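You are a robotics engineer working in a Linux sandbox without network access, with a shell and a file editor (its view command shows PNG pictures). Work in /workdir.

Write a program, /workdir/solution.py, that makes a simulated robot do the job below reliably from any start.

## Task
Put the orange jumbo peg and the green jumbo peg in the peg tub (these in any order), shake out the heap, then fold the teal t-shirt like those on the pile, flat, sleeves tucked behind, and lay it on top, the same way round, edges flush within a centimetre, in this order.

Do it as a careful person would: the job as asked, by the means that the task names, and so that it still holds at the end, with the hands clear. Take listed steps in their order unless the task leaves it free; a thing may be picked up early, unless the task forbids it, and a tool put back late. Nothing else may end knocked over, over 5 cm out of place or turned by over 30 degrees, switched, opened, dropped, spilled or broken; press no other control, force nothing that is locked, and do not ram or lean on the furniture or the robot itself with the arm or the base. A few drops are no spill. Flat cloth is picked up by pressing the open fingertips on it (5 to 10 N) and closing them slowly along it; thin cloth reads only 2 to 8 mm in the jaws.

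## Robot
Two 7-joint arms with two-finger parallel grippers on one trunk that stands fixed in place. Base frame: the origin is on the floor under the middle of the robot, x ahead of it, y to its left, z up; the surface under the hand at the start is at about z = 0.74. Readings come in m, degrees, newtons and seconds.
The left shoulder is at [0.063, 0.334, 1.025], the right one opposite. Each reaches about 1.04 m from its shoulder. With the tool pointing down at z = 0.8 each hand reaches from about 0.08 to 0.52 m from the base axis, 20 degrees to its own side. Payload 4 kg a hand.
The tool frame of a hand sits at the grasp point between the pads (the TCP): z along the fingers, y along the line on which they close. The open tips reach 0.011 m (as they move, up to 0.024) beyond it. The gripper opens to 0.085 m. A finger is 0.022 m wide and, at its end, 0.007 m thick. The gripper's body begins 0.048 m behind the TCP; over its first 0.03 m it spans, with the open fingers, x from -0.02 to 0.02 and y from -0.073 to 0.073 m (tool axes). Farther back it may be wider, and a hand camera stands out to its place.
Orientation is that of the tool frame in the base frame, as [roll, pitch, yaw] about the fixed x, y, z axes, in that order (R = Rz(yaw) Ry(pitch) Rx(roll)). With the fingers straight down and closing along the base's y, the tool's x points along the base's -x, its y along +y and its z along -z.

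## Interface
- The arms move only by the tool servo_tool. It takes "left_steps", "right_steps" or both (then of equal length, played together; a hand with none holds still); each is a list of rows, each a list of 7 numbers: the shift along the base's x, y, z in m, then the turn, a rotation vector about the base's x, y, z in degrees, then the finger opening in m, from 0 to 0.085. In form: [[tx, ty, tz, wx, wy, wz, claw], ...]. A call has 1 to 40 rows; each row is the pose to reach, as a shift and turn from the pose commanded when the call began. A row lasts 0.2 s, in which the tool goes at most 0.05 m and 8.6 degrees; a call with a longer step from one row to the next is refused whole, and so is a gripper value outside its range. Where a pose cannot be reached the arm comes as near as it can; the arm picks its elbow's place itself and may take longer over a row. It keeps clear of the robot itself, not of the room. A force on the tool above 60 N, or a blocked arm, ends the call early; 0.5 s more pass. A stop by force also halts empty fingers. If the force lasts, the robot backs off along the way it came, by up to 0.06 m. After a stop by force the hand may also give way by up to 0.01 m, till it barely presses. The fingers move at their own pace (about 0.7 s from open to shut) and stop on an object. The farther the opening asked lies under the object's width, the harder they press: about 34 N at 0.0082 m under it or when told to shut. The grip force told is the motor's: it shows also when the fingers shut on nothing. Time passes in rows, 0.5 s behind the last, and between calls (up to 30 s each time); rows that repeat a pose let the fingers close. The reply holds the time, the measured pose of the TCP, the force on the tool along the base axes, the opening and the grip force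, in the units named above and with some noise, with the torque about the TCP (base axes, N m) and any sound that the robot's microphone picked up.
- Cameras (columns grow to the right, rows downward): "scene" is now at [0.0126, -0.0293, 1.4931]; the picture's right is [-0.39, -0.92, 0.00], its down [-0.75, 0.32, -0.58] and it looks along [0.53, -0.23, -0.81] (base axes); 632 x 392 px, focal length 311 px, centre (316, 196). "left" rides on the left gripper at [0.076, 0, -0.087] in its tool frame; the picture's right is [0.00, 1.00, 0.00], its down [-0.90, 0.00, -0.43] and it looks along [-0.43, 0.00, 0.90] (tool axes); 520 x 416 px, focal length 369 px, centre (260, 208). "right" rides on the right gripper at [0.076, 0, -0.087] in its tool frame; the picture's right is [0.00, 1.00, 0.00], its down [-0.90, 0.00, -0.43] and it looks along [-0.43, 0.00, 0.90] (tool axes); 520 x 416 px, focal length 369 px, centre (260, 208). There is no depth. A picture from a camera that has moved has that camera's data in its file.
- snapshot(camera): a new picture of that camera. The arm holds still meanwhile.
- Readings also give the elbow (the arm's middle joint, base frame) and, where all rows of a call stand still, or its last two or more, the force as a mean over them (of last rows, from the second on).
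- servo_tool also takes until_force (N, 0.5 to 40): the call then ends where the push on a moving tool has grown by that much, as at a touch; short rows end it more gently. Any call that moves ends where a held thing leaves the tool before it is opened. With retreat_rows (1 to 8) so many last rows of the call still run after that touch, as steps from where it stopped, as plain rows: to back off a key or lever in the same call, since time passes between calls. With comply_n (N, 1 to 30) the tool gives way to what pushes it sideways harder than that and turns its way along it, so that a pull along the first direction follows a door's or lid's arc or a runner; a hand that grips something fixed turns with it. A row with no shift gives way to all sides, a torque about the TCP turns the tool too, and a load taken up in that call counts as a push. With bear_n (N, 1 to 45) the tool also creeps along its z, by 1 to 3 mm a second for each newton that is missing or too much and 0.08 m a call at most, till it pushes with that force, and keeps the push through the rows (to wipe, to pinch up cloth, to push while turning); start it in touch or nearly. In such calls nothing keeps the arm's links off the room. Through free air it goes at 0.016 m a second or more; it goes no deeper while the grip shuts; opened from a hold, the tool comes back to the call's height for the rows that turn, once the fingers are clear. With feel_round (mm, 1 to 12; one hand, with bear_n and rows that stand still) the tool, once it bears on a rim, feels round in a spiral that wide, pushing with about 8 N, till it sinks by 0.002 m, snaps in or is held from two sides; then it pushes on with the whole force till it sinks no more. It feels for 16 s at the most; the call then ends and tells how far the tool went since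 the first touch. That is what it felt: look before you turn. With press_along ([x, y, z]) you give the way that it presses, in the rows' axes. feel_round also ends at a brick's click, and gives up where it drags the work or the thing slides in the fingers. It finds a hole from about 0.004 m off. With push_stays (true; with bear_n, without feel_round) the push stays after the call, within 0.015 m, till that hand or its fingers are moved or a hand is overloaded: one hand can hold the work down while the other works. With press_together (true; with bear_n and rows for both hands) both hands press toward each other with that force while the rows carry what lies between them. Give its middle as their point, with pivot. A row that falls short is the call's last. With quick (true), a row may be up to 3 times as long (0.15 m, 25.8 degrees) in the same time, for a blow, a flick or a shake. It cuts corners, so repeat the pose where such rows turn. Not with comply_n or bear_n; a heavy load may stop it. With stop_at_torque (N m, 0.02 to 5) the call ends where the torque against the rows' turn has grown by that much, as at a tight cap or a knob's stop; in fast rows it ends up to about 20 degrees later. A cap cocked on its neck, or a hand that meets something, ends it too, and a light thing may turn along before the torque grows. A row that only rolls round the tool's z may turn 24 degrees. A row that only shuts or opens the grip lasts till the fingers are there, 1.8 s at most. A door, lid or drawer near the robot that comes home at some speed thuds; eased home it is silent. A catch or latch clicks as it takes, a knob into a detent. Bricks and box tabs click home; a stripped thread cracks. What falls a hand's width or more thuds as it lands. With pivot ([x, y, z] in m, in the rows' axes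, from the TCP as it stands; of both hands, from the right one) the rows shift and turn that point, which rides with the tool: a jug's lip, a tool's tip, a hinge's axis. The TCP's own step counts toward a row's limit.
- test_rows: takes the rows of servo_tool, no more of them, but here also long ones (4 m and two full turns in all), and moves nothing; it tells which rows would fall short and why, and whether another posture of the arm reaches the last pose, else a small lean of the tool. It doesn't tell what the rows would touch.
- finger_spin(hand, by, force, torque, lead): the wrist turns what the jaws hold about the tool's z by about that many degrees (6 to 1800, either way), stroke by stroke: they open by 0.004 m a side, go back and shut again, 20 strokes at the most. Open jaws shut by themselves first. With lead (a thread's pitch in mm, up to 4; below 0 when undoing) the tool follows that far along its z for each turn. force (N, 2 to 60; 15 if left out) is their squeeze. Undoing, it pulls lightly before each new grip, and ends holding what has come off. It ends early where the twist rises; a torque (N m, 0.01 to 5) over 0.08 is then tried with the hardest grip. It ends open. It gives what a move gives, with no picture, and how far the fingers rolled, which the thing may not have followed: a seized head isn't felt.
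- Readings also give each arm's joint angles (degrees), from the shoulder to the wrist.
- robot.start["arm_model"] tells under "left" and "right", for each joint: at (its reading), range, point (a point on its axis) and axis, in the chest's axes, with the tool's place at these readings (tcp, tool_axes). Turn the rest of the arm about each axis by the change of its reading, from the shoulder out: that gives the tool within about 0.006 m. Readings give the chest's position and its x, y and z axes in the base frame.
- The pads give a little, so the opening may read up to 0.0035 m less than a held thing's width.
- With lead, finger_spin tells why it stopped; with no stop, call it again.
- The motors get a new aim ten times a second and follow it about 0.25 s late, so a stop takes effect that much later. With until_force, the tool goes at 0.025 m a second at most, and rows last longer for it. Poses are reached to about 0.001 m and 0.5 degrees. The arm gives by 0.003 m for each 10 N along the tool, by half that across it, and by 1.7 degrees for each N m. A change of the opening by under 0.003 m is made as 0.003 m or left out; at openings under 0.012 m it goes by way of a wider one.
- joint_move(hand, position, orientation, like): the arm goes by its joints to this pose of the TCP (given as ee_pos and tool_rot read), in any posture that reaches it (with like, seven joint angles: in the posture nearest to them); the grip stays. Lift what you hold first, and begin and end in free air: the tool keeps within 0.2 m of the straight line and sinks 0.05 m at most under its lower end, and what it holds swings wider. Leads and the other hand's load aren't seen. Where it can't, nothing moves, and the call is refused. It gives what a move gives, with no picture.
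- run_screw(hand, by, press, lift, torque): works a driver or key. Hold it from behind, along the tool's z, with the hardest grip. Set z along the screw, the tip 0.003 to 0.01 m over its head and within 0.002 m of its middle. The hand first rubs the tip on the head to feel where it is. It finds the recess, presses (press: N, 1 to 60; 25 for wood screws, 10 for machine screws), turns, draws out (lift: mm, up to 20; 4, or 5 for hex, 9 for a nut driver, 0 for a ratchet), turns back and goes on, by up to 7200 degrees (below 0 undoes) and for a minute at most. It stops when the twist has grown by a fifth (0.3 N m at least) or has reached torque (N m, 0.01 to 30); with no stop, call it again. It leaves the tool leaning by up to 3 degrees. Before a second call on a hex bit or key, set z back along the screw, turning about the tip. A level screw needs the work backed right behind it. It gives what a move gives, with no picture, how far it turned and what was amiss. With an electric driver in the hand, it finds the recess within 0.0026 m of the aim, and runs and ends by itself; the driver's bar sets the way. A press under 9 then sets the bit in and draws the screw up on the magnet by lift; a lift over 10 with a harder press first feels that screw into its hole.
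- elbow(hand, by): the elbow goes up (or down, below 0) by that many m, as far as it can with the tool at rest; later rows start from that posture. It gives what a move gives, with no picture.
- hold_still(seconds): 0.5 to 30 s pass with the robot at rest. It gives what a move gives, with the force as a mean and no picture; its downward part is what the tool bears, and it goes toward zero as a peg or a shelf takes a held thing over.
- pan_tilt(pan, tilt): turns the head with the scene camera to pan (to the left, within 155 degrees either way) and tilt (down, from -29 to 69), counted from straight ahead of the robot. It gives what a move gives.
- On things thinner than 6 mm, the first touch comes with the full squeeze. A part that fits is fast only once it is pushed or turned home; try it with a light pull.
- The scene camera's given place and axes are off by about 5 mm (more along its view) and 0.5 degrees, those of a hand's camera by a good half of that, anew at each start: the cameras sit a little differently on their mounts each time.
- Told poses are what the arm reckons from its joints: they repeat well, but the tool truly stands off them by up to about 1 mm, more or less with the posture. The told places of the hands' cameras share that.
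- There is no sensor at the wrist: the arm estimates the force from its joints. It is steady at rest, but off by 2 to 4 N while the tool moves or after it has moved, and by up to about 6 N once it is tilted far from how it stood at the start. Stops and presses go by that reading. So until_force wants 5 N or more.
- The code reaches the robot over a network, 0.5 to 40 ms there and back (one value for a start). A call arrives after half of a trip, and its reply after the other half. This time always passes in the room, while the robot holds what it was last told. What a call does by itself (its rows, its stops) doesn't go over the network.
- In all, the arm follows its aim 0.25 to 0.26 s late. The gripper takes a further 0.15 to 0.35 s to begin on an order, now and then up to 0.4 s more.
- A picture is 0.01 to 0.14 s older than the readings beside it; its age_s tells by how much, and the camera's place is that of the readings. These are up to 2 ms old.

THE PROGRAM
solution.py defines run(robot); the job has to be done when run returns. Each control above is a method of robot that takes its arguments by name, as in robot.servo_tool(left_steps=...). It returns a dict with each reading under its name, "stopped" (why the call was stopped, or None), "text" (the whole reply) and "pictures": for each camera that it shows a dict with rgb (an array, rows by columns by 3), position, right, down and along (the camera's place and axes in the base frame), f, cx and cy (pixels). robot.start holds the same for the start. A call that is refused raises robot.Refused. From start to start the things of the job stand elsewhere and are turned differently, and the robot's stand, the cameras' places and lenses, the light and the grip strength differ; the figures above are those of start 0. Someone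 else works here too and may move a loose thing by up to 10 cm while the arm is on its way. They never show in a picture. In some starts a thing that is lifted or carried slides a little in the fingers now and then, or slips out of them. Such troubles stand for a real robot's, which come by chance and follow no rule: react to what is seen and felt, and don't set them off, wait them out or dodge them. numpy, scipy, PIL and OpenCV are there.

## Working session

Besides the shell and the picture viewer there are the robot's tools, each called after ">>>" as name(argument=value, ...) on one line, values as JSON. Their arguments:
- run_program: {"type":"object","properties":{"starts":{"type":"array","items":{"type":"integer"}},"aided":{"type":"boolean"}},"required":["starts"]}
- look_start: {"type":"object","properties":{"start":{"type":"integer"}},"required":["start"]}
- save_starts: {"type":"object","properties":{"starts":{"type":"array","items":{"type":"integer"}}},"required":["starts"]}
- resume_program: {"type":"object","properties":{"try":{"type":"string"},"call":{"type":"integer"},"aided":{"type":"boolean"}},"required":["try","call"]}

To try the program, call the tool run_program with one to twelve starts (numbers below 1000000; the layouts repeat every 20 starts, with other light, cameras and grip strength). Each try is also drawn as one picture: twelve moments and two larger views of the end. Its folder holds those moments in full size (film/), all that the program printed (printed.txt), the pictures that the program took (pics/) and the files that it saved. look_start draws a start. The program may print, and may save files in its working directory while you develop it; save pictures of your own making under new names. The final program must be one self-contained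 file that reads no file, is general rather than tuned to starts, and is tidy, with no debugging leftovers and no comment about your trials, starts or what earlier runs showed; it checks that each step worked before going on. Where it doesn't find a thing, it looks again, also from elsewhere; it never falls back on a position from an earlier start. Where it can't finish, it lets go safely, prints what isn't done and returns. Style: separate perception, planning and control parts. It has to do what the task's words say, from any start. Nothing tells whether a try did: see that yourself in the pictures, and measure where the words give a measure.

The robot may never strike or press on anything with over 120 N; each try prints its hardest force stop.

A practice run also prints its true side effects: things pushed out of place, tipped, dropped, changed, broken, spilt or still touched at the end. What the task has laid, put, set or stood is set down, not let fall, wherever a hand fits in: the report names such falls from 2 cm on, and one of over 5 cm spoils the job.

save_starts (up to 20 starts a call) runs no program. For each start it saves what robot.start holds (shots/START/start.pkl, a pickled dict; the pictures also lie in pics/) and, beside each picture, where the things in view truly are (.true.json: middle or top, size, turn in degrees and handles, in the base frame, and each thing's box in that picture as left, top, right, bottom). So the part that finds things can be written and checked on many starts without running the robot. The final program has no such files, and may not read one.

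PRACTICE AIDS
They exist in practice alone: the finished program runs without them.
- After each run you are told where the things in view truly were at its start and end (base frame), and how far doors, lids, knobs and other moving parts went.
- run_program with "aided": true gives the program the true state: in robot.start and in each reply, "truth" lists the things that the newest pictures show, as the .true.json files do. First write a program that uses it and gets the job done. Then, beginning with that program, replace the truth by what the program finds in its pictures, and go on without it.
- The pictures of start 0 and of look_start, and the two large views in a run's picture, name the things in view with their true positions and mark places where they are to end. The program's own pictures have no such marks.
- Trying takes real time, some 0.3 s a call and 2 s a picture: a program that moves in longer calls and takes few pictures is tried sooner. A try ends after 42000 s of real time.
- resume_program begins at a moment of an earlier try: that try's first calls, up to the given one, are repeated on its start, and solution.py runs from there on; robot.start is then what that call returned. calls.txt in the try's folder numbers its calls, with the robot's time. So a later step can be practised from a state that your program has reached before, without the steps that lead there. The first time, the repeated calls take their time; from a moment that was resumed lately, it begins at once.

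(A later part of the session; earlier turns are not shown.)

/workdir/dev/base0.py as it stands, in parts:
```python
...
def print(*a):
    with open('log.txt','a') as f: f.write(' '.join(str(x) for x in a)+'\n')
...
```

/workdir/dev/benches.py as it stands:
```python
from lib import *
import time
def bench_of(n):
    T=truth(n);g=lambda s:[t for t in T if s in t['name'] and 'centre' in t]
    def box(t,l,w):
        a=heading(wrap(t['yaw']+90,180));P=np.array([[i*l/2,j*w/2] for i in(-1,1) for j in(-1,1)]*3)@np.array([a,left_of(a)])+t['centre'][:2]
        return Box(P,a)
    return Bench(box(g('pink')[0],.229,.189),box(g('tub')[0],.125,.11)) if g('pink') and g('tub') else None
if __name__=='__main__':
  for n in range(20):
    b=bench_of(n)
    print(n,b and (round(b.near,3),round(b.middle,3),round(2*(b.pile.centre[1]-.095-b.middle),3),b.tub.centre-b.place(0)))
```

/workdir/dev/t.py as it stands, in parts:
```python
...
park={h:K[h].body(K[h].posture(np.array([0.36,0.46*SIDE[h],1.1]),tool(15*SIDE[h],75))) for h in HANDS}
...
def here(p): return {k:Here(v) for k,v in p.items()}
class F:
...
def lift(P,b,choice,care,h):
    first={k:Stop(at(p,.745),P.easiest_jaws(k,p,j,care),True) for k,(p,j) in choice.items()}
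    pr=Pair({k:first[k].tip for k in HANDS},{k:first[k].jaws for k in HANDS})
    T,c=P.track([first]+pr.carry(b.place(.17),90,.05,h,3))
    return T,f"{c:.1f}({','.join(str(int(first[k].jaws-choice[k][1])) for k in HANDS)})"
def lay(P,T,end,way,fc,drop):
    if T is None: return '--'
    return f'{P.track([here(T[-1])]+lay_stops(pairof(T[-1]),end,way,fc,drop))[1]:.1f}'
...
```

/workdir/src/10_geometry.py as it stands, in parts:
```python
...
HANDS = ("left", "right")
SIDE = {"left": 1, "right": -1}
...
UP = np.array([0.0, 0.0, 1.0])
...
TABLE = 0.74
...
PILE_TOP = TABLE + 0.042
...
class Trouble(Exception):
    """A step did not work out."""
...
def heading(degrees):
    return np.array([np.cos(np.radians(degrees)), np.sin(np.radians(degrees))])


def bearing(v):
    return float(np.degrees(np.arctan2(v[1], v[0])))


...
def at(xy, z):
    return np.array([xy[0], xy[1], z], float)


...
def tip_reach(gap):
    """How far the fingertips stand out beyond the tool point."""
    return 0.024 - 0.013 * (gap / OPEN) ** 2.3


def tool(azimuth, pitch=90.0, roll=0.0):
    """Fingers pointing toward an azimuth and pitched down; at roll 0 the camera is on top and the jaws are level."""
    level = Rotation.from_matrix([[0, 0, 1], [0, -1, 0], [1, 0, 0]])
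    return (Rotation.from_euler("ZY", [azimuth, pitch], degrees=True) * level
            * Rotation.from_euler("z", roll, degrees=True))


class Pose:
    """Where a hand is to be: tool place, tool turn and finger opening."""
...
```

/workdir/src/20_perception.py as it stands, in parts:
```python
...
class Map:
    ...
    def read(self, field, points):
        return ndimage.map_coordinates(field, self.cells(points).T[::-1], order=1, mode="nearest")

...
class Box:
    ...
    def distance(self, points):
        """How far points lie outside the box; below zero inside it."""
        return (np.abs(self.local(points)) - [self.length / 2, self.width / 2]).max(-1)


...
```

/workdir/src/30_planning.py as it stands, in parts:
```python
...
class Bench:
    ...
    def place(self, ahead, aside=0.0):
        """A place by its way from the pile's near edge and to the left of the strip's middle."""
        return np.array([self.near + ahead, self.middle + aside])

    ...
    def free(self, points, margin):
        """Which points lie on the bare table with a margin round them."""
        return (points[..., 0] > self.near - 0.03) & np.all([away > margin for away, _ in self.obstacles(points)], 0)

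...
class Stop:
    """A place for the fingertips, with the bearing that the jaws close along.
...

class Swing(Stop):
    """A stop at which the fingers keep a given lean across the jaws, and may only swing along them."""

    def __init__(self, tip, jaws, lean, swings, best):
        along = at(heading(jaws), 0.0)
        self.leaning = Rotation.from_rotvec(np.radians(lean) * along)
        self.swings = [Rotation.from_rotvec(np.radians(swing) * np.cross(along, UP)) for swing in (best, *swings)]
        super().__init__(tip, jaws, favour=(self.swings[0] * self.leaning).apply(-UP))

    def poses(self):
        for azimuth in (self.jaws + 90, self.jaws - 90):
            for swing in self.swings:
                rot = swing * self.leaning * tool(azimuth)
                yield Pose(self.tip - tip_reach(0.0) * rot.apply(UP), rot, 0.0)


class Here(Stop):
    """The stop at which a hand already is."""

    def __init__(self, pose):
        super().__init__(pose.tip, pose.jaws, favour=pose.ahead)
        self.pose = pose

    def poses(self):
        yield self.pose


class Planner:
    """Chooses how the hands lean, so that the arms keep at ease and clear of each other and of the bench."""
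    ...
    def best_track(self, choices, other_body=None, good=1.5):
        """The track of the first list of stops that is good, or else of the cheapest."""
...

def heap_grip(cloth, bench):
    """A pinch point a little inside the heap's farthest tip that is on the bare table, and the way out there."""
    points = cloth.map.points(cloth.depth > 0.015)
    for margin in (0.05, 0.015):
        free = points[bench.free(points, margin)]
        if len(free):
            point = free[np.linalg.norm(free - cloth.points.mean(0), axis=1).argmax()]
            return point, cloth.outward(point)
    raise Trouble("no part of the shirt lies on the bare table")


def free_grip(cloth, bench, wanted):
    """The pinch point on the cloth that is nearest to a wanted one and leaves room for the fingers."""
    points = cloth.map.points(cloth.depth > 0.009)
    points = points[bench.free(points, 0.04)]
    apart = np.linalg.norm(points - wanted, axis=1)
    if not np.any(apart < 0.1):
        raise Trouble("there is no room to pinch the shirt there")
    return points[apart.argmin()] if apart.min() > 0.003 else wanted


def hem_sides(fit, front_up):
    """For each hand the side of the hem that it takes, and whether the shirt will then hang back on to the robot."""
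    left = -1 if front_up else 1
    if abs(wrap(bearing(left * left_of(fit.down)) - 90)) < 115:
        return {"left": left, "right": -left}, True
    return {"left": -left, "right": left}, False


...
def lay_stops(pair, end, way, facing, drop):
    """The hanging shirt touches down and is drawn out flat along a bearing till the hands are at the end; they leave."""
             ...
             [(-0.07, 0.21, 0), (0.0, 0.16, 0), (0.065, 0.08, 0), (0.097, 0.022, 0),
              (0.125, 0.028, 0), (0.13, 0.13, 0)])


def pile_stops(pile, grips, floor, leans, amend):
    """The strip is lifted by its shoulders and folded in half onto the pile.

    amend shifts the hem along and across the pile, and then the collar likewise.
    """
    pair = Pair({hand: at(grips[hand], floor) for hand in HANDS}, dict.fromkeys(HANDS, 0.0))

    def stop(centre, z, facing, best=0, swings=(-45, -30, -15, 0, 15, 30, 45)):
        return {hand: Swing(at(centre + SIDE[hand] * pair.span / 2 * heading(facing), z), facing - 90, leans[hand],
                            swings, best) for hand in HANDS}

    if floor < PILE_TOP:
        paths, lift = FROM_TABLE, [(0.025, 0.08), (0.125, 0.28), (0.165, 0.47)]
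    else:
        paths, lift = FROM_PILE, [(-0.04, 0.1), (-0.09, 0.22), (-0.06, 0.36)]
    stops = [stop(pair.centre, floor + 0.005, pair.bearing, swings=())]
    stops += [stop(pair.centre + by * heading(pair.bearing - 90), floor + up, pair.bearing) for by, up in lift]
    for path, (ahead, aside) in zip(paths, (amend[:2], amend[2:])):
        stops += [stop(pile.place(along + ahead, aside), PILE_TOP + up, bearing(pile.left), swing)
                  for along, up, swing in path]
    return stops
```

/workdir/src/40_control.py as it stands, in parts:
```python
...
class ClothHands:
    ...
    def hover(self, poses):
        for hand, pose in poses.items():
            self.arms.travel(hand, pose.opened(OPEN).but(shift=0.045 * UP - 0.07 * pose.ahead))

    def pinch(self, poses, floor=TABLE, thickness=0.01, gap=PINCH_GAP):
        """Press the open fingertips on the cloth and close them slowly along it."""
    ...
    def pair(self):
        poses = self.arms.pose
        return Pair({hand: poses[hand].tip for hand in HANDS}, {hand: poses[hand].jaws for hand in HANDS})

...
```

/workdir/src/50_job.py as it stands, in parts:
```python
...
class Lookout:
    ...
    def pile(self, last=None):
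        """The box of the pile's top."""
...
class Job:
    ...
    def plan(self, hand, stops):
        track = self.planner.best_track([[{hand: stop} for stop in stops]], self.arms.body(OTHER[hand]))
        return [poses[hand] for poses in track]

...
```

```bash
cd /workdir; cat src/50_job.py; cat dev/x.py dev/hooks.py dev/t.py dev/mk.sh
```

```text
# ---------------------------------------------------------------- the job

class Lookout:
    """Finds the things of the job: roughly with the head, then from above with a hand."""

    HEAD_TURNS = ((-5, 55), (-35, 50), (25, 50), (-5, 69), (-5, 38))

    def __init__(self, arms, planner):
        self.arms, self.planner = arms, planner

    def from_above(self, hand, centre, height):
        pose = self.planner.lookout(hand, centre, height, self.arms.body(OTHER[hand]))
        self.arms.travel(hand, pose.but(gap=0.0) if self.arms.holds(hand, PEG_THICKNESS) else pose)
        return self.arms.view(hand)

    def places(self, colour, z, least_area, last):
        """Places to look at: where the thing was last, then wherever the head sees its colour."""
        if last is not None:
            yield last
        for pan, tilt in self.HEAD_TURNS:
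            self.arms.turn_head(pan, tilt)
            points, _ = find_patch(self.arms.view("scene"), colour, (0.8, 0.0), z, 0.68, least_area, 0.004)
            if points is not None:
                yield points.mean(0)

    def tub(self, last=None):
        """The tub's box, and a view of it and of the table before it."""
        for place in self.places("purple", TUB_RIM, 0.004, last):
            for _ in range(2):
                view = self.from_above("right", place - [0.1, 0.0], 0.42)
                points, whole = find_patch(view, "purple", place, TUB_RIM, 0.3, 0.004)
                if points is None:
                    break
                box = tightest_box(points)
                if whole and 0.09 < box.width and box.length < 0.16 and np.linalg.norm(box.centre - place) < 0.06:
                    return box, view
                place = box.centre
        raise Trouble("the peg tub isn't to be found")

    def pile(self, last=None):
        """The box of the pile's top."""
        for place in self.places("pink", PILE_TOP, 0.015, last):
            for _ in range(3):
                view = self.from_above("left", place, 0.42)
                points, whole = find_patch(view, "pink", place, PILE_TOP - 0.01, 0.3, 0.015)
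                if points is None:
                    break
                box = pile_box(points)
                if whole and 0.15 < box.width and box.length < 0.27 and np.linalg.norm(box.centre - place) < 0.03:
                    return box
                place = box.centre
        raise Trouble("the pile isn't to be found")

    def peg(self, colour, tub, view):
        """A peg's middle and the way to its jaws."""
        views = [view]
        for offset in ((-0.25, 0.0), (-0.1, 0.25), (0.1, 0.0), (-0.1, -0.15), None):
            peg = find_peg(views[-1], colour, views[-1].position[:2], 0.27)
            if peg:
                return peg
            if offset:
                views.append(self.from_above("right", tub.centre + offset, 0.4))
        for view in views:
            peg = find_peg(view, colour, view.position[:2], 0.27, [PEG_ON_ARM])
            if peg:
                return peg
        raise Trouble(f"the {colour} peg isn't to be found")

    def shirt(self, last=None):
        """All of the shirt, as it lies."""
        for place in self.places("teal", TABLE + 0.02, 0.008, last):
            for height in (0.58, 0.62, 0.68):
                hand = "left" if place[1] > 0.05 else "right"
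                self.arms.park(OTHER[hand])
                cloth = Cloth(self.from_above(hand, place - [0.07, 0.0], height), place)
                if not cloth.found:
                    break
                if cloth.whole:
                    return cloth
                place = (cloth.points.min(0) + cloth.points.max(0)) / 2
        raise Trouble("the teal t-shirt isn't to be found")


class Job:
    """The steps of the task. Each looks, acts, and looks again till its work is seen to be done."""

    def __init__(self, robot):
        kinematics = {hand: Kinematics(robot.start, hand) for hand in HANDS}
        self.arms, self.planner = Arms(robot, kinematics), Planner(kinematics)
        self.hands, self.look = ClothHands(self.arms), Lookout(self.arms, self.planner)
        self.bench = None

    def survey(self):
        self.arms.park("right", "left")
        pile = self.look.pile()
        self.arms.park("left")
        self.bench = self.planner.bench = Bench(pile, self.look.tub()[0])

    def plan(self, hand, stops):
        track = self.planner.best_track([[{hand: stop} for stop in stops]], self.arms.body(OTHER[hand]))
        return [poses[hand] for poses in track]

    def put_pegs_away(self):
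        for _ in range(10):
            self.bench.tub, view = self.look.tub(self.bench.tub.centre)
            inside = {colour: peg_in_tub(view, colour, self.bench.tub) for colour in ("green", "orange")}
            missing = [colour for colour, place in inside.items() if place is None]
            if not missing:
                return
            taken = [self.bench.tub.local(place)[0] for place in inside.values() if place is not None]
            spot = -0.021 if taken and taken[0] > 0 else 0.021
            peg = self.look.peg(missing[0], self.bench.tub, view)
            try:
                self.set_peg_down(self.pick_peg(missing[0], peg, spot), spot)
            except Trouble as trouble:
                print(f"{missing[0]} peg: {trouble}")
                self.hands.put_down(self.bench.tub.centre + [-0.2, 0.0])
        raise Trouble("the pegs aren't both in the tub")

    def pick_peg(self, colour, peg, spot):
        """Take a peg by its spring. Returns the way from the fingertips to its middle, in the tool's axes."""
        arms, hand = self.arms, "right"
        for _ in range(4):
            over = Stop(at(peg[0], TABLE + 0.011), bearing(peg[1]) + 90, True)
            grasp = self.plan(hand, [over] + tub_stops(self.bench.tub, spot))[0]
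            arms.travel(hand, grasp.but(shift=0.12 * UP, gap=OPEN))
            before, peg = peg, find_peg(arms.view(hand), colour, peg[0], 0.15, [PEG_ON_SIDE, PEG_ON_ARM])
            if peg is None:
                raise Trouble("it is no longer where it was")
            if np.linalg.norm(peg[0] - before[0]) < 0.015 and abs(peg[1] @ before[1]) > 0.97:
                break
        middle, way = peg
        rot = Rotation.from_euler("z", wrap(bearing(way) - bearing(before[1]), 180), degrees=True) * grasp.rot
        grasp = Pose(at(middle + 0.007 * way, TABLE) - tip_reach(0.037) * rot.apply(UP), rot, 0.037)
        arms.go({hand: grasp.but(shift=0.06 * UP)})
        arms.go({hand: grasp.but(shift=-0.002 * UP)}, step=0.003, until_force=6)
        if arms.pose[hand].tip[2] > TABLE + 0.019:
            raise Trouble("a finger met something")
        arms.shift(hand, 0.003 * UP)
        arms.set_gap([hand], 0.0)
        arms.shift(hand, (TUB_RIM + 0.025 - arms.pose[hand].tip[2]) * UP)
        return rot.inv().apply(at(-0.007 * way, 0.0))

    def set_peg_down(self, offset, spot):
        arms, hand = self.arms, "right"
        for _ in range(3):
            if not arms.holds(hand, PEG_THICKNESS):
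                break
            over, low = (pose.but(shift=-pose.rot.apply(offset)) for pose in
                         self.plan(hand, [Here(arms.pose[hand])] + tub_stops(self.bench.tub, spot))[1:])
            arms.go({hand: over}, step=0.03)
            if arms.holds(hand, PEG_THICKNESS) and tub_stayed(arms.view(hand), self.bench.tub):
                arms.go({hand: low}, step=0.003, until_force=5)
                if arms.pose[hand].tip[2] < TUB_RIM - 0.012:
                    arms.set_gap([hand], 0.03)
                    arms.shift(hand, 0.09 * UP)
                    return
            self.bench.tub, _ = self.look.tub(self.bench.tub.centre)
        raise Trouble("it doesn't go into the tub" if arms.holds(hand, PEG_THICKNESS) else "it isn't in the fingers")

    def shake_out(self, cloth):
        """Pass the shirt from tip to farthest tip, shaking it each time, and lay it out between two far tips."""
        point, outward = heap_grip(cloth, self.bench)
        hand, thickness = ("left" if point[1] > self.bench.middle else "right"), 0.02
        self.arms.park(OTHER[hand])
        for least_length in (None, 0.47, 0.42, 0.38, 0.0):
            holder = OTHER[hand]
            if least_length is not None:
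                point, outward, length = self.trailing_tip(hand)
                thickness = 0.01
            jaws = self.planner.easiest_jaws(hand, point, bearing(outward) + 90, 0.003, self.arms.body(holder))
            first = Stop(at(point, TABLE + 0.005), jaws, True)
            track = self.plan(hand, [first, Stop(at(point, TABLE + 0.12), jaws)])
            self.hands.hover({hand: track[0]})
            self.hands.pinch({hand: track[0]}, thickness=thickness)
            if least_length is not None:
                if length > least_length and self.hands.holds(holder):
                    break
                self.arms.park(holder)
            track = self.plan(hand, [Here(self.arms.pose[hand])] + trail_stops(self.bench, hand, point, jaws))
            self.hands.carry([{hand: pose} for pose in track[1:3]])
            self.hands.shake([hand])
            self.hands.carry([{hand: pose} for pose in track[3:]])
            hand = holder
        self.raise_pair(0.42, 0.53)
        self.lay_pair(self.bench.place(0.43, 0.06), 10.0, 100.0, 0.28)

    def trailing_tip(self, hand):
        """A pinch point at the tip that trails from the other hand, the way out there, and the cloth's length."""
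        held = self.arms.pose[OTHER[hand]].tip
        near = self.bench.place(0.21) + SIDE[hand] * 0.1 * heading(70)
        cloth = Cloth(self.look.from_above(hand, near - [0.04, 0.0], 0.42), near, half=0.3)
        if not cloth.found:
            raise Trouble("the shirt's trailing end isn't in view")
        tip = cloth.extreme(cloth.points[np.linalg.norm(cloth.points - held[:2], axis=1).argmax()] - held[:2])
        outward = cloth.outward(tip)
        if not self.bench.free(tip, 0.01):
            raise Trouble("the shirt's trailing end isn't on the bare table")
        return tip - 0.016 * outward, outward, float(np.linalg.norm(at(tip, TABLE) - held))

    def here(self):
        return {hand: Here(self.arms.pose[hand]) for hand in HANDS}

    def raise_pair(self, height, widest):
        """Lift the shirt in both hands before the robot, draw it taut and shake it."""
        stops = self.hands.pair().carry(self.bench.place(0.17), 90.0, 0.05, height, 3)
        self.hands.carry(self.planner.best_track([[self.here()] + stops])[1:])
        self.hands.stretch(widest)
        self.hands.shake(HANDS)

    def lay_pair(self, end, way, facing, drop):
        track = self.planner.best_track([[self.here()] + lay_stops(self.hands.pair(), end, way, facing, drop)])
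        self.hands.carry(track[1:-2], step=0.035)
        self.hands.release(track[-2:])
        self.arms.park("left", "right")

    def pinch_pair(self, choices, care, height):
        """Pinch with both hands. Each choice gives every hand a point and the bearing that its jaws should best have."""
        def stops(choice):
            first = {hand: Stop(at(point, TABLE + 0.005), self.planner.easiest_jaws(hand, point, jaws, care), True)
                     for hand, (point, jaws) in choice.items()}
            pair = Pair({hand: first[hand].tip for hand in HANDS}, {hand: first[hand].jaws for hand in HANDS})
            return [first] + pair.carry(self.bench.place(0.17), 90.0, 0.05, height, 3)

        poses = self.planner.best_track(map(stops, choices))[0]
        self.arms.park(*HANDS)
        self.hands.hover(poses)
        self.hands.pinch(poses)

    def lay_by_tips(self, cloth):
        """Take the shirt by the tip that hung lowest and the far tip that is farthest from it, and lay it out again."""
        lowest = cloth.extreme(heading(190))
        farthest = max((cloth.extreme(heading(way)) for way in (65, -45)), key=lambda tip: np.linalg.norm(tip - lowest))
        grips = [(free_grip(cloth, self.bench, tip - 0.016 * cloth.outward(tip)), bearing(cloth.outward(tip)) + 90)
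                 for tip in sorted([lowest, farthest], key=lambda tip: -tip[1])]
        self.pinch_pair([dict(zip(HANDS, grips)), dict(zip(HANDS, grips[::-1]))], 0.003, 0.45)
        self.raise_pair(0.45, 0.5)
        self.lay_pair(self.bench.place(0.43, 0.06), 10.0, 100.0, 0.32)

    def folding_place(self, along):
        """A place on the middle line of the shirt as it is to lie for folding."""
        return self.bench.place(max(0.0, 0.33 - self.bench.near), -0.02) + along * heading(5)

    def lay_by_hem(self, cloth, fit):
        """Take the shirt by its hem and lay it on its front: collar near, or else a quarter turn short of that."""
        sides, back_on = hem_sides(fit, cloth.front_up)
        self.pinch_pair([{hand: (free_grip(cloth, self.bench, fit.place(side * 0.14, SHIRT_LENGTH - 0.013)),
                                 bearing(fit.down) + 90) for hand, side in sides.items()}], 0.006, 0.52)
        self.raise_pair(0.52, self.hands.pair().span + 0.012)
        pair = self.hands.pair()
        self.arms.turn_head(bearing(pair.centre), 50)
        if (hangs_front_on(self.arms.view("scene"), at(pair.centre, TABLE + 0.3), heading(pair.bearing))
                or (cloth.front_up and not back_on)):
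            self.lay_pair(self.bench.place(0.2, self.bench.width / 2 - 0.05), 90.0, 0.0, self.bench.width - 0.16)
        else:
            self.lay_pair(self.folding_place(0.42), 5.0, 95.0, 0.39)

    def lay_by_shoulders(self, cloth, fit):
        """Take the shirt by its shoulders, so that a turned-up hem falls out, and lay it down as it was."""
        self.pinch_pair([{hand: (free_grip(cloth, self.bench, fit.neck + SIDE[hand] * 0.125 * left_of(fit.down)
                                           + 0.06 * fit.down), bearing(fit.down) + 90) for hand in HANDS}], 0.006, 0.48)
        self.raise_pair(0.48, self.hands.pair().span + 0.008)
        self.lay_pair(self.folding_place(0.065), 185.0, 95.0, 0.34)

    def spread(self):
        """Lay the shaken shirt out till it lies flat on its front with its collar toward the robot."""
        lifts = 0
        for _ in range(9):
            cloth = self.look.shirt(self.bench.place(0.25))
            fit = ShirtFit(cloth)
            in_line = not cloth.front_up and abs(bearing(fit.down)) < 20
            if in_line and fit.flat:
                return cloth, fit
            lifts += 1
            try:
                if lifts < 8 and in_line and fit.shows_top and fit.turn_up > 0.013:
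                    self.lay_by_shoulders(cloth, fit)
                elif lifts < 7 and fit.shows_hem:
                    self.lay_by_hem(cloth, fit)
                elif lifts < 4 and cloth.area > 0.045 and np.ptp(cloth.points @ heading(100)) > 0.36:
                    self.lay_by_tips(cloth)
                else:
                    lifts = 0
                    self.shake_out(cloth)
            except Trouble as trouble:
                print(f"spreading the shirt: {trouble}")
                self.hands.put_down(self.bench.place(0.2))
        raise Trouble("the shirt doesn't come to lie flat")

    def fold_side(self, cloth, fit, side):
        """Fold one side onto the shirt's back, by the sleeve and the hem's corner."""
        outward = side * left_of(fit.down)
        sleeve = cloth.extreme(outward, fit.place(side * 0.2, 0.12), 0.09) - 0.02 * outward
        corner = cloth.extreme(outward, fit.place(side * 0.16, SHIRT_LENGTH - 0.035), 0.02) - 0.014 * outward
        grips = [free_grip(cloth, self.bench, point) for point in (sleeve, corner)]

        def stops(hands):
            paths = [side_fold_stops(fit, grip, self.planner.easiest_jaws(hand, grip, bearing(outward), 0.006),
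                                     side * 0.103) for hand, grip in zip(hands, grips)]
            return [dict(zip(hands, both)) for both in zip(*paths)]

        track = self.planner.best_track(map(stops, (HANDS, HANDS[::-1])), good=0.0)
        self.arms.park(*HANDS)
        self.hands.hover(track[0])
        self.hands.pinch(track[0], thickness=0.016)
        self.hands.carry(track[1:-2], step=0.025)
        self.hands.release(track[-2:])
        self.arms.park(*HANDS)

    def fold_sides(self, cloth, fit):
        for side in (1, -1):
            self.fold_side(cloth, fit, side)
            cloth = self.look.shirt(fit.place(0.0, 0.21))
        return Strip(cloth, fit.down)

    def lay_on_pile(self, grips, floor, amend):
        leans = [{"left": -left, "right": right} for left, right in ((15, 28), (25, 28), (35, 32), (45, 36), (35, 45))]
        track = self.planner.best_track(pile_stops(self.bench.pile, grips, floor, lean, amend) for lean in leans)
        self.arms.park(*HANDS)
        self.hands.hover(track[0])
        if floor < PILE_TOP:
            self.hands.pinch(track[0])
        else:
            self.hands.pinch(track[0], floor, 0.022, 0.034)
        self.hands.carry(track[1:5], rest=3)
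        self.hands.carry(track[5:-2], step=0.025)
        self.hands.release(track[-2:])
        self.arms.park("right")
        return Cloth(self.look.from_above("left", self.bench.pile.centre, 0.42), self.bench.pile.centre, PILE_TOP + 0.008, 0.25)

@dev
def run(robot):
    job=Job(robot)
    job.survey()
    log('pile',job.bench.pile.centre,bearing(job.bench.pile.ahead),job.bench.pile.length,job.bench.pile.width,'tub',job.bench.tub.centre)
    job.put_pegs_away()
    job.arms.park('right')
    try: job.shake_out(job.look.shirt())
    except Trouble as t:
        log('TROUBLE',t);print(t);job.hands.put_down(job.bench.place(0.2))
    strip=job.fold_sides(*job.spread())
    log('  > STRIP',strip.box.centre,bearing(strip.box.ahead),strip.box.length,'\n  > STRIP'.join(str((e*1000).round().astype(int)) for e in strip.edges.T))
    grips,floor=strip.shoulders(),TABLE
    for k in range(2):
        cloth=job.lay_on_pile(grips,floor,np.zeros(4))
        log('  > OVERHANG',overhang(cloth,job.bench.pile),'print',job.bench.pile.local(cloth.emblem))
        grips,floor=shoulders_on_pile(cloth,job.bench.pile),PILE_TOP
    job.arms.park('left','right');job.arms.view('scene')

# ================= DEV ONLY =================
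import time as _time, traceback as _tb
np.set_printoptions(precision=3,suppress=True,linewidth=200)
def log(*a):
    with open('log.txt','a') as f: f.write(' '.join(str(x) for x in a)+'\n')
class Spy:
    def __init__(s,r): s.r=r;s.start=r.start;s.Refused=r.Refused;s.n=0;s.t=_time.time();s.truth=r.start.get('truth')
    def shirt(s):
        for t in s.truth or []:
            if 'teal' in t['name']: return t
    def __getattr__(s,name):
        f=getattr(s.r,name)
        def g(**k):
            try: rep=f(**k)
            except s.Refused as e:
                log('REFUSED',name,str(e)[:300]);raise
            s.n+=1
            if rep.get('truth'): s.truth=rep['truth']
            if name=='snapshot':
                t=s.shirt()
                log(f'#{s.n} snap',k['camera'],*(['own',np.array(t['own_corners']).ravel(),'neck',t['neck'],'open',t['lies_open'],'top',t['top_z']] if t and rep.get('truth') else []))
            elif 'time' in rep:
                hs=[h for h in HANDS if h+'_steps' in k or k.get('hand')==h]
                o={a:b for a,b in k.items() if not a.endswith('_steps') and a not in('position','orientation','like','hand')}
                n=len(k.get('left_steps') or k.get('right_steps') or [])
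                log(f'#{s.n}',name[:5],n,o or '',f"t={rep['time']} real={_time.time()-s.t:.0f}",('STOP '+rep['stopped'][:110]) if rep['stopped'] else '',*[l[:160] for l in rep['text'].split('\n') if 'reach' in l or 'sound' in l or 'heard' in l])
                for h in hs: log('     ',h[0],np.array(rep[h+'_ee_pos']),'F',rep[h+'_contact_force'],'gap',rep[h+'_finger_gap'],rep[h+'_grasp_force'],'q',np.array(rep[h+'_joint angles']).round().astype(int))
            return rep
        return g
def _spy_on(cls,name,show):
    f=getattr(cls,name)
    def g(*a,**k):
        t=_time.time();r=f(*a,**k);log('  >',name,show(r,*a[1:]),f'({_time.time()-t:.1f}s)' if _time.time()-t>1 and cls is Planner else '');return r
    setattr(cls,name,g)
_spy_on(Planner,'track',lambda r,*a:(round(r[1],2),r[0] and {h[0]:[int(round(np.degrees(np.arccos(min(1,-t[h].ahead[2]))))) for t in r[0]] for h in r[0][0]}))
_spy_on(Job,'trailing_tip',lambda r,*a:r)
_shake=ClothHands.shake
def _shake2(s,*a,**k):
    _shake(s,*a,**k)
ClothHands.shake=_shake2
_spy_on(Job,'lay_by_tips',lambda r,*a:'done')
_spy_on(Job,'lay_by_hem',lambda r,*a:'done')
_spy_on(Job,'lay_by_shoulders',lambda r,*a:'done')
_spy_on(Job,'shake_out',lambda r,*a:'done')
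_fi=ShirtFit.__init__
def _fi2(s,c):
    _fi(s,c);log(f'  > FIT area {c.area:.3f} front {c.front_up} cover {s.cover:.2f} spill {s.spill:.3f} hem {s.hem:.2f} top {s.top:.2f} up {s.turn_up:.3f} down {bearing(s.down):.0f} collar',s.collar)
ShirtFit.__init__=_fi2
_hf=hangs_front_on
def hangs_front_on(*a):
    r=_hf(*a);log('  > front_on',r);return r
def dev(fn):
    def run(robot):
        try: fn(Spy(robot))
        except Exception: log(_tb.format_exc());print('EXC',_tb.format_exc()[-100:])
    return run
from benches import *
import pickle
start=pickle.load(open('/workdir/shots/19/start.pkl','rb'))
K={h:Kinematics(start,h) for h in HANDS}
print(np.degrees(K['left'].limits).round().tolist())
park={h:K[h].body(K[h].posture(np.array([0.36,0.46*SIDE[h],1.1]),tool(15*SIDE[h],75))) for h in HANDS}
def pairof(p): return Pair({k:v.tip for k,v in p.items()},{k:v.jaws for k,v in p.items()})
def here(p): return {k:Here(v) for k,v in p.items()}
class F:
    def __init__(s,collar,a): s.collar,s.down=collar,heading(a)
    place=ShirtFit.place;local=ShirtFit.local
def lift(P,b,choice,care,h):
    first={k:Stop(at(p,.745),P.easiest_jaws(k,p,j,care),True) for k,(p,j) in choice.items()}
    pr=Pair({k:first[k].tip for k in HANDS},{k:first[k].jaws for k in HANDS})
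    T,c=P.track([first]+pr.carry(b.place(.17),90,.05,h,3))
    return T,f"{c:.1f}({','.join(str(int(first[k].jaws-choice[k][1])) for k in HANDS)})"
def lay(P,T,end,way,fc,drop):
    if T is None: return '--'
    return f'{P.track([here(T[-1])]+lay_stops(pairof(T[-1]),end,way,fc,drop))[1]:.1f}'
for n in (19,4,6,11,13,14,15,17):
    P=Planner(K);b=P.bench=bench_of(n);out=f'{n} '
    e=b.place(.43,.06);w=heading(10)
    fp=lambda a:b.place(max(0,.33-b.near),-.02)+a*heading(5);fin=fp(.42);sw=b.place(.2,b.width/2-.05)
    for nm,f,up in (('near',F(e+.1*w,190),False),('side',F(sw-[0,.42],90),False),('far',F(fp(0),5),True)):
        sides,_=hem_sides(f,up)
        T,c=lift(P,b,{k:(f.place(s*.14,.412),bearing(f.down)+90) for k,s in sides.items()},.006,.52)
        out+=f'| {nm} {c} fin '+lay(P,T,fin,5,95,.39)+(' sw '+lay(P,T,sw,90,0,b.width-.16) if nm!='side' else '')+' '
    f=F(fp(0),5)
    T,c=lift(P,b,{k:(f.place(SIDE[k]*.125,.1),95) for k in HANDS},.006,.48);out+=f'| sh {c} '+lay(P,T,fp(.065),185,95,.34)
    out+=' | pile'
    for le,ri in ((15, 28), (25, 28), (35, 32), (45, 36)):
        c=P.track(pile_stops(b.pile,{h:f.place(SIDE[h]*.069,.02) for h in HANDS},TABLE,dict(left=-le,right=ri),np.zeros(4)))[1]
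        c2=P.track(pile_stops(b.pile,{h:b.pile.place(.1,SIDE[h]*.064) for h in HANDS},PILE_TOP,dict(left=-le,right=ri),np.zeros(4)))[1]
        out+=f' {c:.1f}/{c2:.1f}'
    print(out)
#!/bin/bash
# mk.sh : build solution.py = src + dev hooks + helpers + experiment
cd /workdir; cat src/*.py dev/hooks.py dev/common.py dev/x.py > solution.py; python3 -m py_compile solution.py
```

```bash
cd /workdir/dev; cat lib.py benches.py t2.py; time python3 t.py
```

```text
from util import *
import runpy
_s=''.join(open(f).read() for f in sorted(glob.glob('/workdir/src/*.py')))
exec(compile(_s,'src','exec'),globals())
def V(f): return View(loadpic(f),None if 'scene' in f else OPEN)
def pics(pat): return sorted(glob.glob('/workdir/runs/'+pat+'.png'))
def truth(n): return json.load(open(f'/workdir/shots/{n%20}/pics/000_scene.true.json'))['things']
def disp(m): return np.ascontiguousarray((np.clip(m.rgb,0,1)*255).astype('u1').transpose(1,0,2)[::-1,::-1])
def px(m,P):
    c=m.cells(np.atleast_2d(P));n=m.rgb.shape[0];return np.round(np.c_[n-1-c[:,1],n-1-c[:,0]]).astype(np.int32)
def drawfit(c,f,label=''):
    im=disp(c.map);e=(c.mask^ndimage.binary_erosion(c.mask)).T[::-1,::-1];im[e]=(255,255,255)
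    if f:
        cv2.polylines(im,[px(c.map,[f.place(*p) for p in BODY])],True,(255,0,0))
        cv2.putText(im,f'c{f.cover:.2f} s{f.spill:.2f} h{f.hem:.2f} t{f.top:.2f}',(4,40),0,.6,(255,255,0),2)
    cv2.putText(im,label+f' A{c.area:.3f} {"F" if c.front_up else ""} {"" if c.whole else "cut"}',(4,18),0,.6,(255,255,0),2)
    return im
from lib import *
import time
def bench_of(n):
    T=truth(n);g=lambda s:[t for t in T if s in t['name'] and 'centre' in t]
    def box(t,l,w):
        a=heading(wrap(t['yaw']+90,180));P=np.array([[i*l/2,j*w/2] for i in(-1,1) for j in(-1,1)]*3)@np.array([a,left_of(a)])+t['centre'][:2]
        return Box(P,a)
    return Bench(box(g('pink')[0],.229,.189),box(g('tub')[0],.125,.11)) if g('pink') and g('tub') else None
if __name__=='__main__':
  for n in range(20):
    b=bench_of(n)
    print(n,b and (round(b.near,3),round(b.middle,3),round(2*(b.pile.centre[1]-.095-b.middle),3),b.tub.centre-b.place(0)))
exec(open('t.py').read().split('for n in')[0])
for n in (19,4,6,11,13,14,15,17,2):
    P=Planner(K);b=P.bench=bench_of(n);out=f'{n} '
    fin=b.place(max(0,.33-b.near)+.42,.015);f=F(fin-.42*heading(5),5)
    for side in (1,-1):
        for near in HANDS:
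            S={}
            for h,g in ((near,f.place(side*.17,.13)),(OTHER[near],f.place(side*.145,.40))):
                j=P.easiest_jaws(h,g,95,.004);st=side_fold_stops(f,g,side*.1)
                for s in st: s.jaws=j
                S[h]=st
            T,c=P.track([{h:S[h][k] for h in HANDS} for k in range(len(st))])
            out+=f"| s{side} near {near[0]}: {c:.1f} ({S[near][0].jaws-95},{S[OTHER[near]][0].jaws-95}) "
            if T: out+='lean '+','.join(str(round(np.degrees(np.arccos(min(1,-T[0][h].ahead[2]))))) for h in (near,OTHER[near]))
    print(out)
[[-175.0, 175.0], [-126.0, 126.0], [-175.0, 175.0], [2.0, 145.0], [-175.0, 175.0], [-117.0, 117.0], [-175.0, 175.0]]
19 | near 0.7(0,0) fin 0.5 sw 1.5 | side 1.6(0,0) fin 0.6 | far 0.8(0,0) fin 0.5 sw 1.5 | sh 0.6(0,0) 1.1 | pile 0.8/0.8 0.8/0.8 0.8/0.9 0.8/0.9
4 | near 0.7(0,0) fin 0.6 sw 1.5 | side 1.7(0,-15) fin 0.7 | far 0.7(0,0) fin 0.6 sw 1.5 | sh 0.3(0,0) 1.2 | pile 0.9/0.8 0.9/0.9 1.2/0.8 1.4/0.8
6 | near 0.7(0,0) fin 0.5 sw 1.8 | side 1.7(0,0) fin 0.6 | far 0.8(0,0) fin 0.5 sw 1.8 | sh 0.6(0,0) 1.4 | pile 0.8/0.8 0.8/0.8 0.8/0.8 0.8/0.9
11 | near 0.7(0,0) fin 0.6 sw 1.5 | side 1.8(0,-45) fin 0.7 | far 0.9(0,0) fin 0.6 sw 1.6 | sh 0.4(0,0) 1.4 | pile 1.0/1.0 1.0/1.0 1.0/0.8 1.1/0.7
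13 | near 0.7(0,0) fin 0.5 sw 1.9 | side 2.0(0,-45) fin 0.7 | far 1.3(0,0) fin 0.6 sw 1.9 | sh 0.7(0,0) 1.6 | pile 1.2/inf 1.2/inf 1.2/inf 1.0/inf
14 | near 0.9(0,0) fin 0.7 sw inf | side 1.9(0,-30) fin 0.8 | far 1.2(-15,0) fin 0.7 sw inf | sh 0.5(0,0) 1.7 | pile 1.0/0.8 0.9/0.7 0.9/0.8 0.8/0.8
15 | near 0.7(0,0) fin 0.6 sw 1.7 | side 1.9(0,-30) fin 0.7 | far 0.9(-15,0) fin 0.7 sw 1.8 | sh 0.7(0,0) 1.5 | pile 1.1/0.9 1.0/0.9 1.1/1.0 1.1/1.0
17 | near 0.7(0,0) fin 0.6 sw inf | side 1.7(0,0) fin 0.5 | far 0.9(-30,0) fin 0.6 sw inf | sh 0.5(0,0) 1.3 | pile 0.8/0.8 0.8/0.7 0.8/0.7 0.7/0.7
real	0m41.336s
user	0m41.081s
sys	0m0.440s
```

```bash
cd /workdir/dev; python3 benches.py; cat > t3.py <<'E'
exec(open('t.py').read().split('for n in')[0])
for n in (14,17,13,6,2,19):
    P=Planner(K);b=P.bench=bench_of(n);out=f'{n} near {b.near:.2f} mid {b.middle:.2f} w {b.width:.2f}'
    e=b.place(.43,.06);w=heading(10)
    f=F(e+.1*w,190)
    sides,_=hem_sides(f,False)
    T,c=lift(P,b,{k:(f.place(s*.14,.412),bearing(f.down)+90) for k,s in sides.items()},.006,.52)
    for ah in (.2,.17,.15):
      for way,fc in ((90,0),(80,-10),(100,10),(110,20),(120,30)):
        out+=f'\n   ahead {ah} way {way} '+lay(P,T,b.place(ah,b.width/2-.05),way,fc,b.width-.16)
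    print(out)
E
python3 t3.py
```

```text
0 (np.float64(0.284), np.float64(-0.151), np.float64(0.462), array([ 0.289, -0.286]))
1 (np.float64(0.282), np.float64(-0.119), np.float64(0.413), array([ 0.295, -0.262]))
2 (np.float64(0.376), np.float64(-0.214), np.float64(0.462), array([ 0.304, -0.286]))
3 None
4 (np.float64(0.332), np.float64(0.036), np.float64(0.402), array([ 0.309, -0.256]))
5 (np.float64(0.342), np.float64(-0.091), np.float64(0.408), array([ 0.302, -0.259]))
6 (np.float64(0.282), np.float64(-0.215), np.float64(0.502), array([ 0.283, -0.306]))
7 (np.float64(0.282), np.float64(-0.159), np.float64(0.49), array([ 0.29, -0.3 ]))
8 (np.float64(0.283), np.float64(-0.027), np.float64(0.426), array([ 0.282, -0.268]))
9 (np.float64(0.288), np.float64(-0.063), np.float64(0.43), array([ 0.283, -0.271]))
10 (np.float64(0.434), np.float64(-0.138), np.float64(0.438), array([ 0.291, -0.275]))
11 (np.float64(0.397), np.float64(0.011), np.float64(0.446), array([ 0.299, -0.278]))
12 (np.float64(0.34), np.float64(-0.208), np.float64(0.475), array([ 0.286, -0.293]))
13 (np.float64(0.463), np.float64(-0.022), np.float64(0.488), array([ 0.255, -0.299]))
14 (np.float64(0.432), np.float64(-0.212), np.float64(0.496), array([ 0.286, -0.303]))
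15 (np.float64(0.43), np.float64(-0.014), np.float64(0.42), array([ 0.302, -0.265]))
16 (np.float64(0.383), np.float64(-0.098), np.float64(0.471), array([ 0.305, -0.291]))
17 (np.float64(0.382), np.float64(-0.215), np.float64(0.502), array([ 0.312, -0.307]))
18 (np.float64(0.333), np.float64(-0.084), np.float64(0.442), array([ 0.299, -0.277]))
19 (np.float64(0.243), np.float64(-0.176), np.float64(0.52), array([ 0.289, -0.315]))
[[-175.0, 175.0], [-126.0, 126.0], [-175.0, 175.0], [2.0, 145.0], [-175.0, 175.0], [-117.0, 117.0], [-175.0, 175.0]]
14 near 0.43 mid -0.21 w 0.50
   ahead 0.2 way 90 inf
   ahead 0.2 way 80 inf
   ahead 0.2 way 100 inf
   ahead 0.2 way 110 inf
   ahead 0.2 way 120 inf
   ahead 0.17 way 90 inf
   ahead 0.17 way 80 2.2
   ahead 0.17 way 100 inf
   ahead 0.17 way 110 inf
   ahead 0.17 way 120 inf
   ahead 0.15 way 90 2.3
   ahead 0.15 way 80 2.0
   ahead 0.15 way 100 inf
   ahead 0.15 way 110 inf
   ahead 0.15 way 120 inf
17 near 0.38 mid -0.22 w 0.50
   ahead 0.2 way 90 inf
   ahead 0.2 way 80 2.0
   ahead 0.2 way 100 inf
   ahead 0.2 way 110 inf
   ahead 0.2 way 120 inf
   ahead 0.17 way 90 2.0
   ahead 0.17 way 80 1.9
   ahead 0.17 way 100 inf
   ahead 0.17 way 110 inf
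   ahead 0.17 way 120 inf
   ahead 0.15 way 90 2.0
   ahead 0.15 way 80 1.9
   ahead 0.15 way 100 2.0
   ahead 0.15 way 110 inf
   ahead 0.15 way 120 inf
13 near 0.46 mid -0.02 w 0.49
   ahead 0.2 way 90 1.9
   ahead 0.2 way 80 1.8
   ahead 0.2 way 100 1.9
   ahead 0.2 way 110 2.0
   ahead 0.2 way 120 inf
   ahead 0.17 way 90 1.8
   ahead 0.17 way 80 1.8
   ahead 0.17 way 100 1.8
   ahead 0.17 way 110 1.8
   ahead 0.17 way 120 1.9
   ahead 0.15 way 90 1.7
   ahead 0.15 way 80 1.8
   ahead 0.15 way 100 1.7
   ahead 0.15 way 110 1.7
   ahead 0.15 way 120 1.8
6 near 0.28 mid -0.21 w 0.50
   ahead 0.2 way 90 1.8
   ahead 0.2 way 80 1.8
   ahead 0.2 way 100 1.8
   ahead 0.2 way 110 1.8
   ahead 0.2 way 120 inf
   ahead 0.17 way 90 1.8
   ahead 0.17 way 80 1.7
   ahead 0.17 way 100 1.8
   ahead 0.17 way 110 1.7
   ahead 0.17 way 120 1.7
   ahead 0.15 way 90 1.8
   ahead 0.15 way 80 1.8
   ahead 0.15 way 100 1.8
   ahead 0.15 way 110 1.7
   ahead 0.15 way 120 1.7
2 near 0.38 mid -0.21 w 0.46
   ahead 0.2 way 90 2.0
   ahead 0.2 way 80 2.0
   ahead 0.2 way 100 inf
   ahead 0.2 way 110 inf
   ahead 0.2 way 120 inf
   ahead 0.17 way 90 1.9
   ahead 0.17 way 80 1.9
   ahead 0.17 way 100 1.9
   ahead 0.17 way 110 inf
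   ahead 0.17 way 120 inf
   ahead 0.15 way 90 2.0
   ahead 0.15 way 80 1.9
   ahead 0.15 way 100 1.8
   ahead 0.15 way 110 1.8
   ahead 0.15 way 120 inf
19 near 0.24 mid -0.18 w 0.52
   ahead 0.2 way 90 1.5
   ahead 0.2 way 80 1.7
   ahead 0.2 way 100 1.7
   ahead 0.2 way 110 1.7
   ahead 0.2 way 120 1.7
   ahead 0.17 way 90 1.6
   ahead 0.17 way 80 1.8
   ahead 0.17 way 100 1.5
   ahead 0.17 way 110 1.6
   ahead 0.17 way 120 1.6
   ahead 0.15 way 90 1.6
   ahead 0.15 way 80 1.9
   ahead 0.15 way 100 1.5
   ahead 0.15 way 110 1.6
   ahead 0.15 way 120 1.5
```

```bash
cd /workdir; python3 - <<'E'
import re
p='src/30_planning.py';s=open(p).read()
old=s[s.index('class Swing(Stop):'):s.index('class Here(Stop):')]
new='''class Swing(Stop):
    """A stop at which the hand keeps its stance to the cloth's edge, and may only swing about that edge.

    The stance is the fingers' lean across the jaws, and the jaws' twist from square to the edge.
    """

    def __init__(self, tip, edge, stance, swings, best):
        lean, jaws = stance[0], edge - 90 + stance[1]
        self.leaning = Rotation.from_rotvec(np.radians(lean) * at(heading(jaws), 0.0))
        self.swings = [Rotation.from_rotvec(-np.radians(swing) * at(heading(edge), 0.0)) for swing in (best, *swings)]
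        super().__init__(tip, jaws, favour=(self.swings[0] * self.leaning).apply(-UP))

    def poses(self):
        for azimuth in (self.jaws + 90, self.jaws - 90):
            for swing in self.swings:
                rot = swing * self.leaning * tool(azimuth)
                yield Pose(self.tip - tip_reach(0.0) * rot.apply(UP), rot, 0.0)


'''
s=s.replace(old,new)
s=s.replace('''def pile_stops(pile, grips, floor, leans, amend):''','''STANCES = [{"left": (-left, 0), "right": (right, twist)} for left, right, twist in
           ((15, 28, 0), (25, 28, 0), (35, 32, 0), (45, 36, 0), (25, 45, -20), (25, 50, -35))]


def pile_stops(pile, grips, floor, stances, amend):''')
s=s.replace('''              (0.125, 0.028, 0), (0.13, 0.13, 0)])


STANCES''','''              (0.125, 0.028, 0), (0.13, 0.13, 0)])
STANCES''')
s=s.replace('''facing - 90, leans[hand],
                            swings, best)''','''facing, stances[hand],
                            swings, best)''')
old=s[s.index('def heap_grip'):s.index('def free_grip')]
new='''def heap_grip(cloth, bench):
    """A pinch point a little inside the heap's farthest tip that is on the bare table or else on the pile."""
    points = cloth.map.points(cloth.depth > 0.015)
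    for allowed, floor in ((bench.free(points, 0.05), TABLE), (bench.pile.distance(points) < -0.025, PILE_TOP),
                           (bench.free(points, 0.015), TABLE)):
        if allowed.any():
            return at(max(points[allowed], key=lambda point: np.linalg.norm(point - points.mean(0))), floor)
    raise Trouble("no part of the shirt lies where it can be pinched")


'''
new=new.replace('''            return at(max(points[allowed], key=lambda point: np.linalg.norm(point - points.mean(0))), floor)''','''            return points[allowed][np.linalg.norm(points[allowed] - points.mean(0), axis=1).argmax()], floor''')
s=s.replace(old,new)
open(p,'w').write(s)

p='src/50_job.py';s=open(p).read()
s=s.replace('''        point, outward = heap_grip(cloth, self.bench)
        hand, thickness = ("left" if point[1] > self.bench.middle else "right"), 0.02
''','''        point, floor = heap_grip(cloth, self.bench)
        hand, outward, thickness = ("left" if point[1] > self.bench.middle else "right"), cloth.outward(point), 0.02
''')
s=s.replace('''                thickness = 0.01
            jaws =''','''                floor, thickness = TABLE, 0.01
            jaws =''')
s=s.replace('''            first = Stop(at(point, TABLE + 0.005), jaws, True)
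            track = self.plan(hand, [first, Stop(at(point, TABLE + 0.12), jaws)])
            self.hands.hover({hand: track[0]})
            self.hands.pinch({hand: track[0]}, thickness=thickness)''','''            track = self.plan(hand, [Stop(at(point, floor + 0.005), jaws, True), Stop(at(point, floor + 0.12), jaws)])
            self.hands.hover({hand: track[0]})
            self.hands.pinch({hand: track[0]}, floor, thickness)''')
s=s.replace('''        track = self.planner.best_track([[self.here()] + lay_stops(self.hands.pair(), end, way, facing, drop)])
''','''        track = self.planner.best_track(([self.here()] + lay_stops(self.hands.pair(), end - [nearer, 0.0], way, facing, drop)
                                         for nearer in (0.0, 0.03, 0.05)), good=3.0)
''')
old=s[s.index('        leans = [{"left"'):s.index('        self.arms.park(*HANDS)\n        self.hands.hover(track[0])\n        if floor')]
s=s.replace(old,'''        track = self.planner.best_track(pile_stops(self.bench.pile, grips, floor, each, amend) for each in STANCES)
''')
open(p,'w').write(s)
E
cd dev; cat > t3.py <<'E'
exec(open('t.py').read().split('for n in')[0])
for n in (14,17,13,10,15,6,2,19,4):
    P=Planner(K);b=P.bench=bench_of(n);out=f'{n} near {b.near:.2f} mid {b.middle:.2f} w {b.width:.2f}'
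    fp=lambda a:b.place(max(0,.33-b.near),-.02)+a*heading(5);f=F(fp(0),5)
    for st in STANCES:
        c=P.track(pile_stops(b.pile,{h:f.place(SIDE[h]*.069,.02) for h in HANDS},TABLE,st,np.zeros(4)))[1]
        c2=P.track(pile_stops(b.pile,{h:b.pile.place(.1,SIDE[h]*.064) for h in HANDS},PILE_TOP,st,np.zeros(4)))[1]
        out+=f' {c:.1f}/{c2:.1f}'
    print(out)
# the swing's sense is as before
a=Swing([.5,0,.8],90,(0,0),(),-38);print(a.favour)
along=at(heading(0),0);print(Rotation.from_rotvec(np.radians(-38)*np.cross(along,UP)).apply(-UP))
E
python3 t3.py
```

```text
[[-175.0, 175.0], [-126.0, 126.0], [-175.0, 175.0], [2.0, 145.0], [-175.0, 175.0], [-117.0, 117.0], [-175.0, 175.0]]
14 near 0.43 mid -0.21 w 0.50 1.0/0.8 0.9/0.7 0.9/0.8 0.8/0.8 0.7/0.7 0.7/0.7
17 near 0.38 mid -0.22 w 0.50 0.8/0.8 0.8/0.7 0.8/0.7 0.7/0.7 0.7/0.8 0.9/0.8
13 near 0.46 mid -0.02 w 0.49 1.2/inf 1.2/inf 1.2/inf 1.0/inf 0.9/0.7 0.9/0.8
10 near 0.43 mid -0.14 w 0.44 0.9/0.7 0.9/0.7 0.9/0.7 0.9/0.6 0.7/0.6 0.8/0.6
15 near 0.43 mid -0.01 w 0.42 1.1/0.9 1.0/0.9 1.1/1.0 1.1/1.0 0.8/0.7 1.0/0.8
6 near 0.28 mid -0.21 w 0.50 0.8/0.8 0.8/0.8 0.8/0.8 0.8/0.9 0.8/0.9 1.1/1.1
2 near 0.38 mid -0.21 w 0.46 0.8/0.7 0.7/0.7 0.8/0.7 0.7/0.7 0.7/0.7 0.9/0.8
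19 near 0.24 mid -0.18 w 0.52 0.8/0.8 0.8/0.8 0.8/0.9 0.8/0.9 1.0/1.0 inf/1.3
4 near 0.33 mid 0.04 w 0.40 0.9/0.8 0.9/0.9 1.2/0.8 1.4/0.8 1.0/0.7 inf/2.0
[-0.616  0.    -0.788]
[-0.616  0.    -0.788]
```

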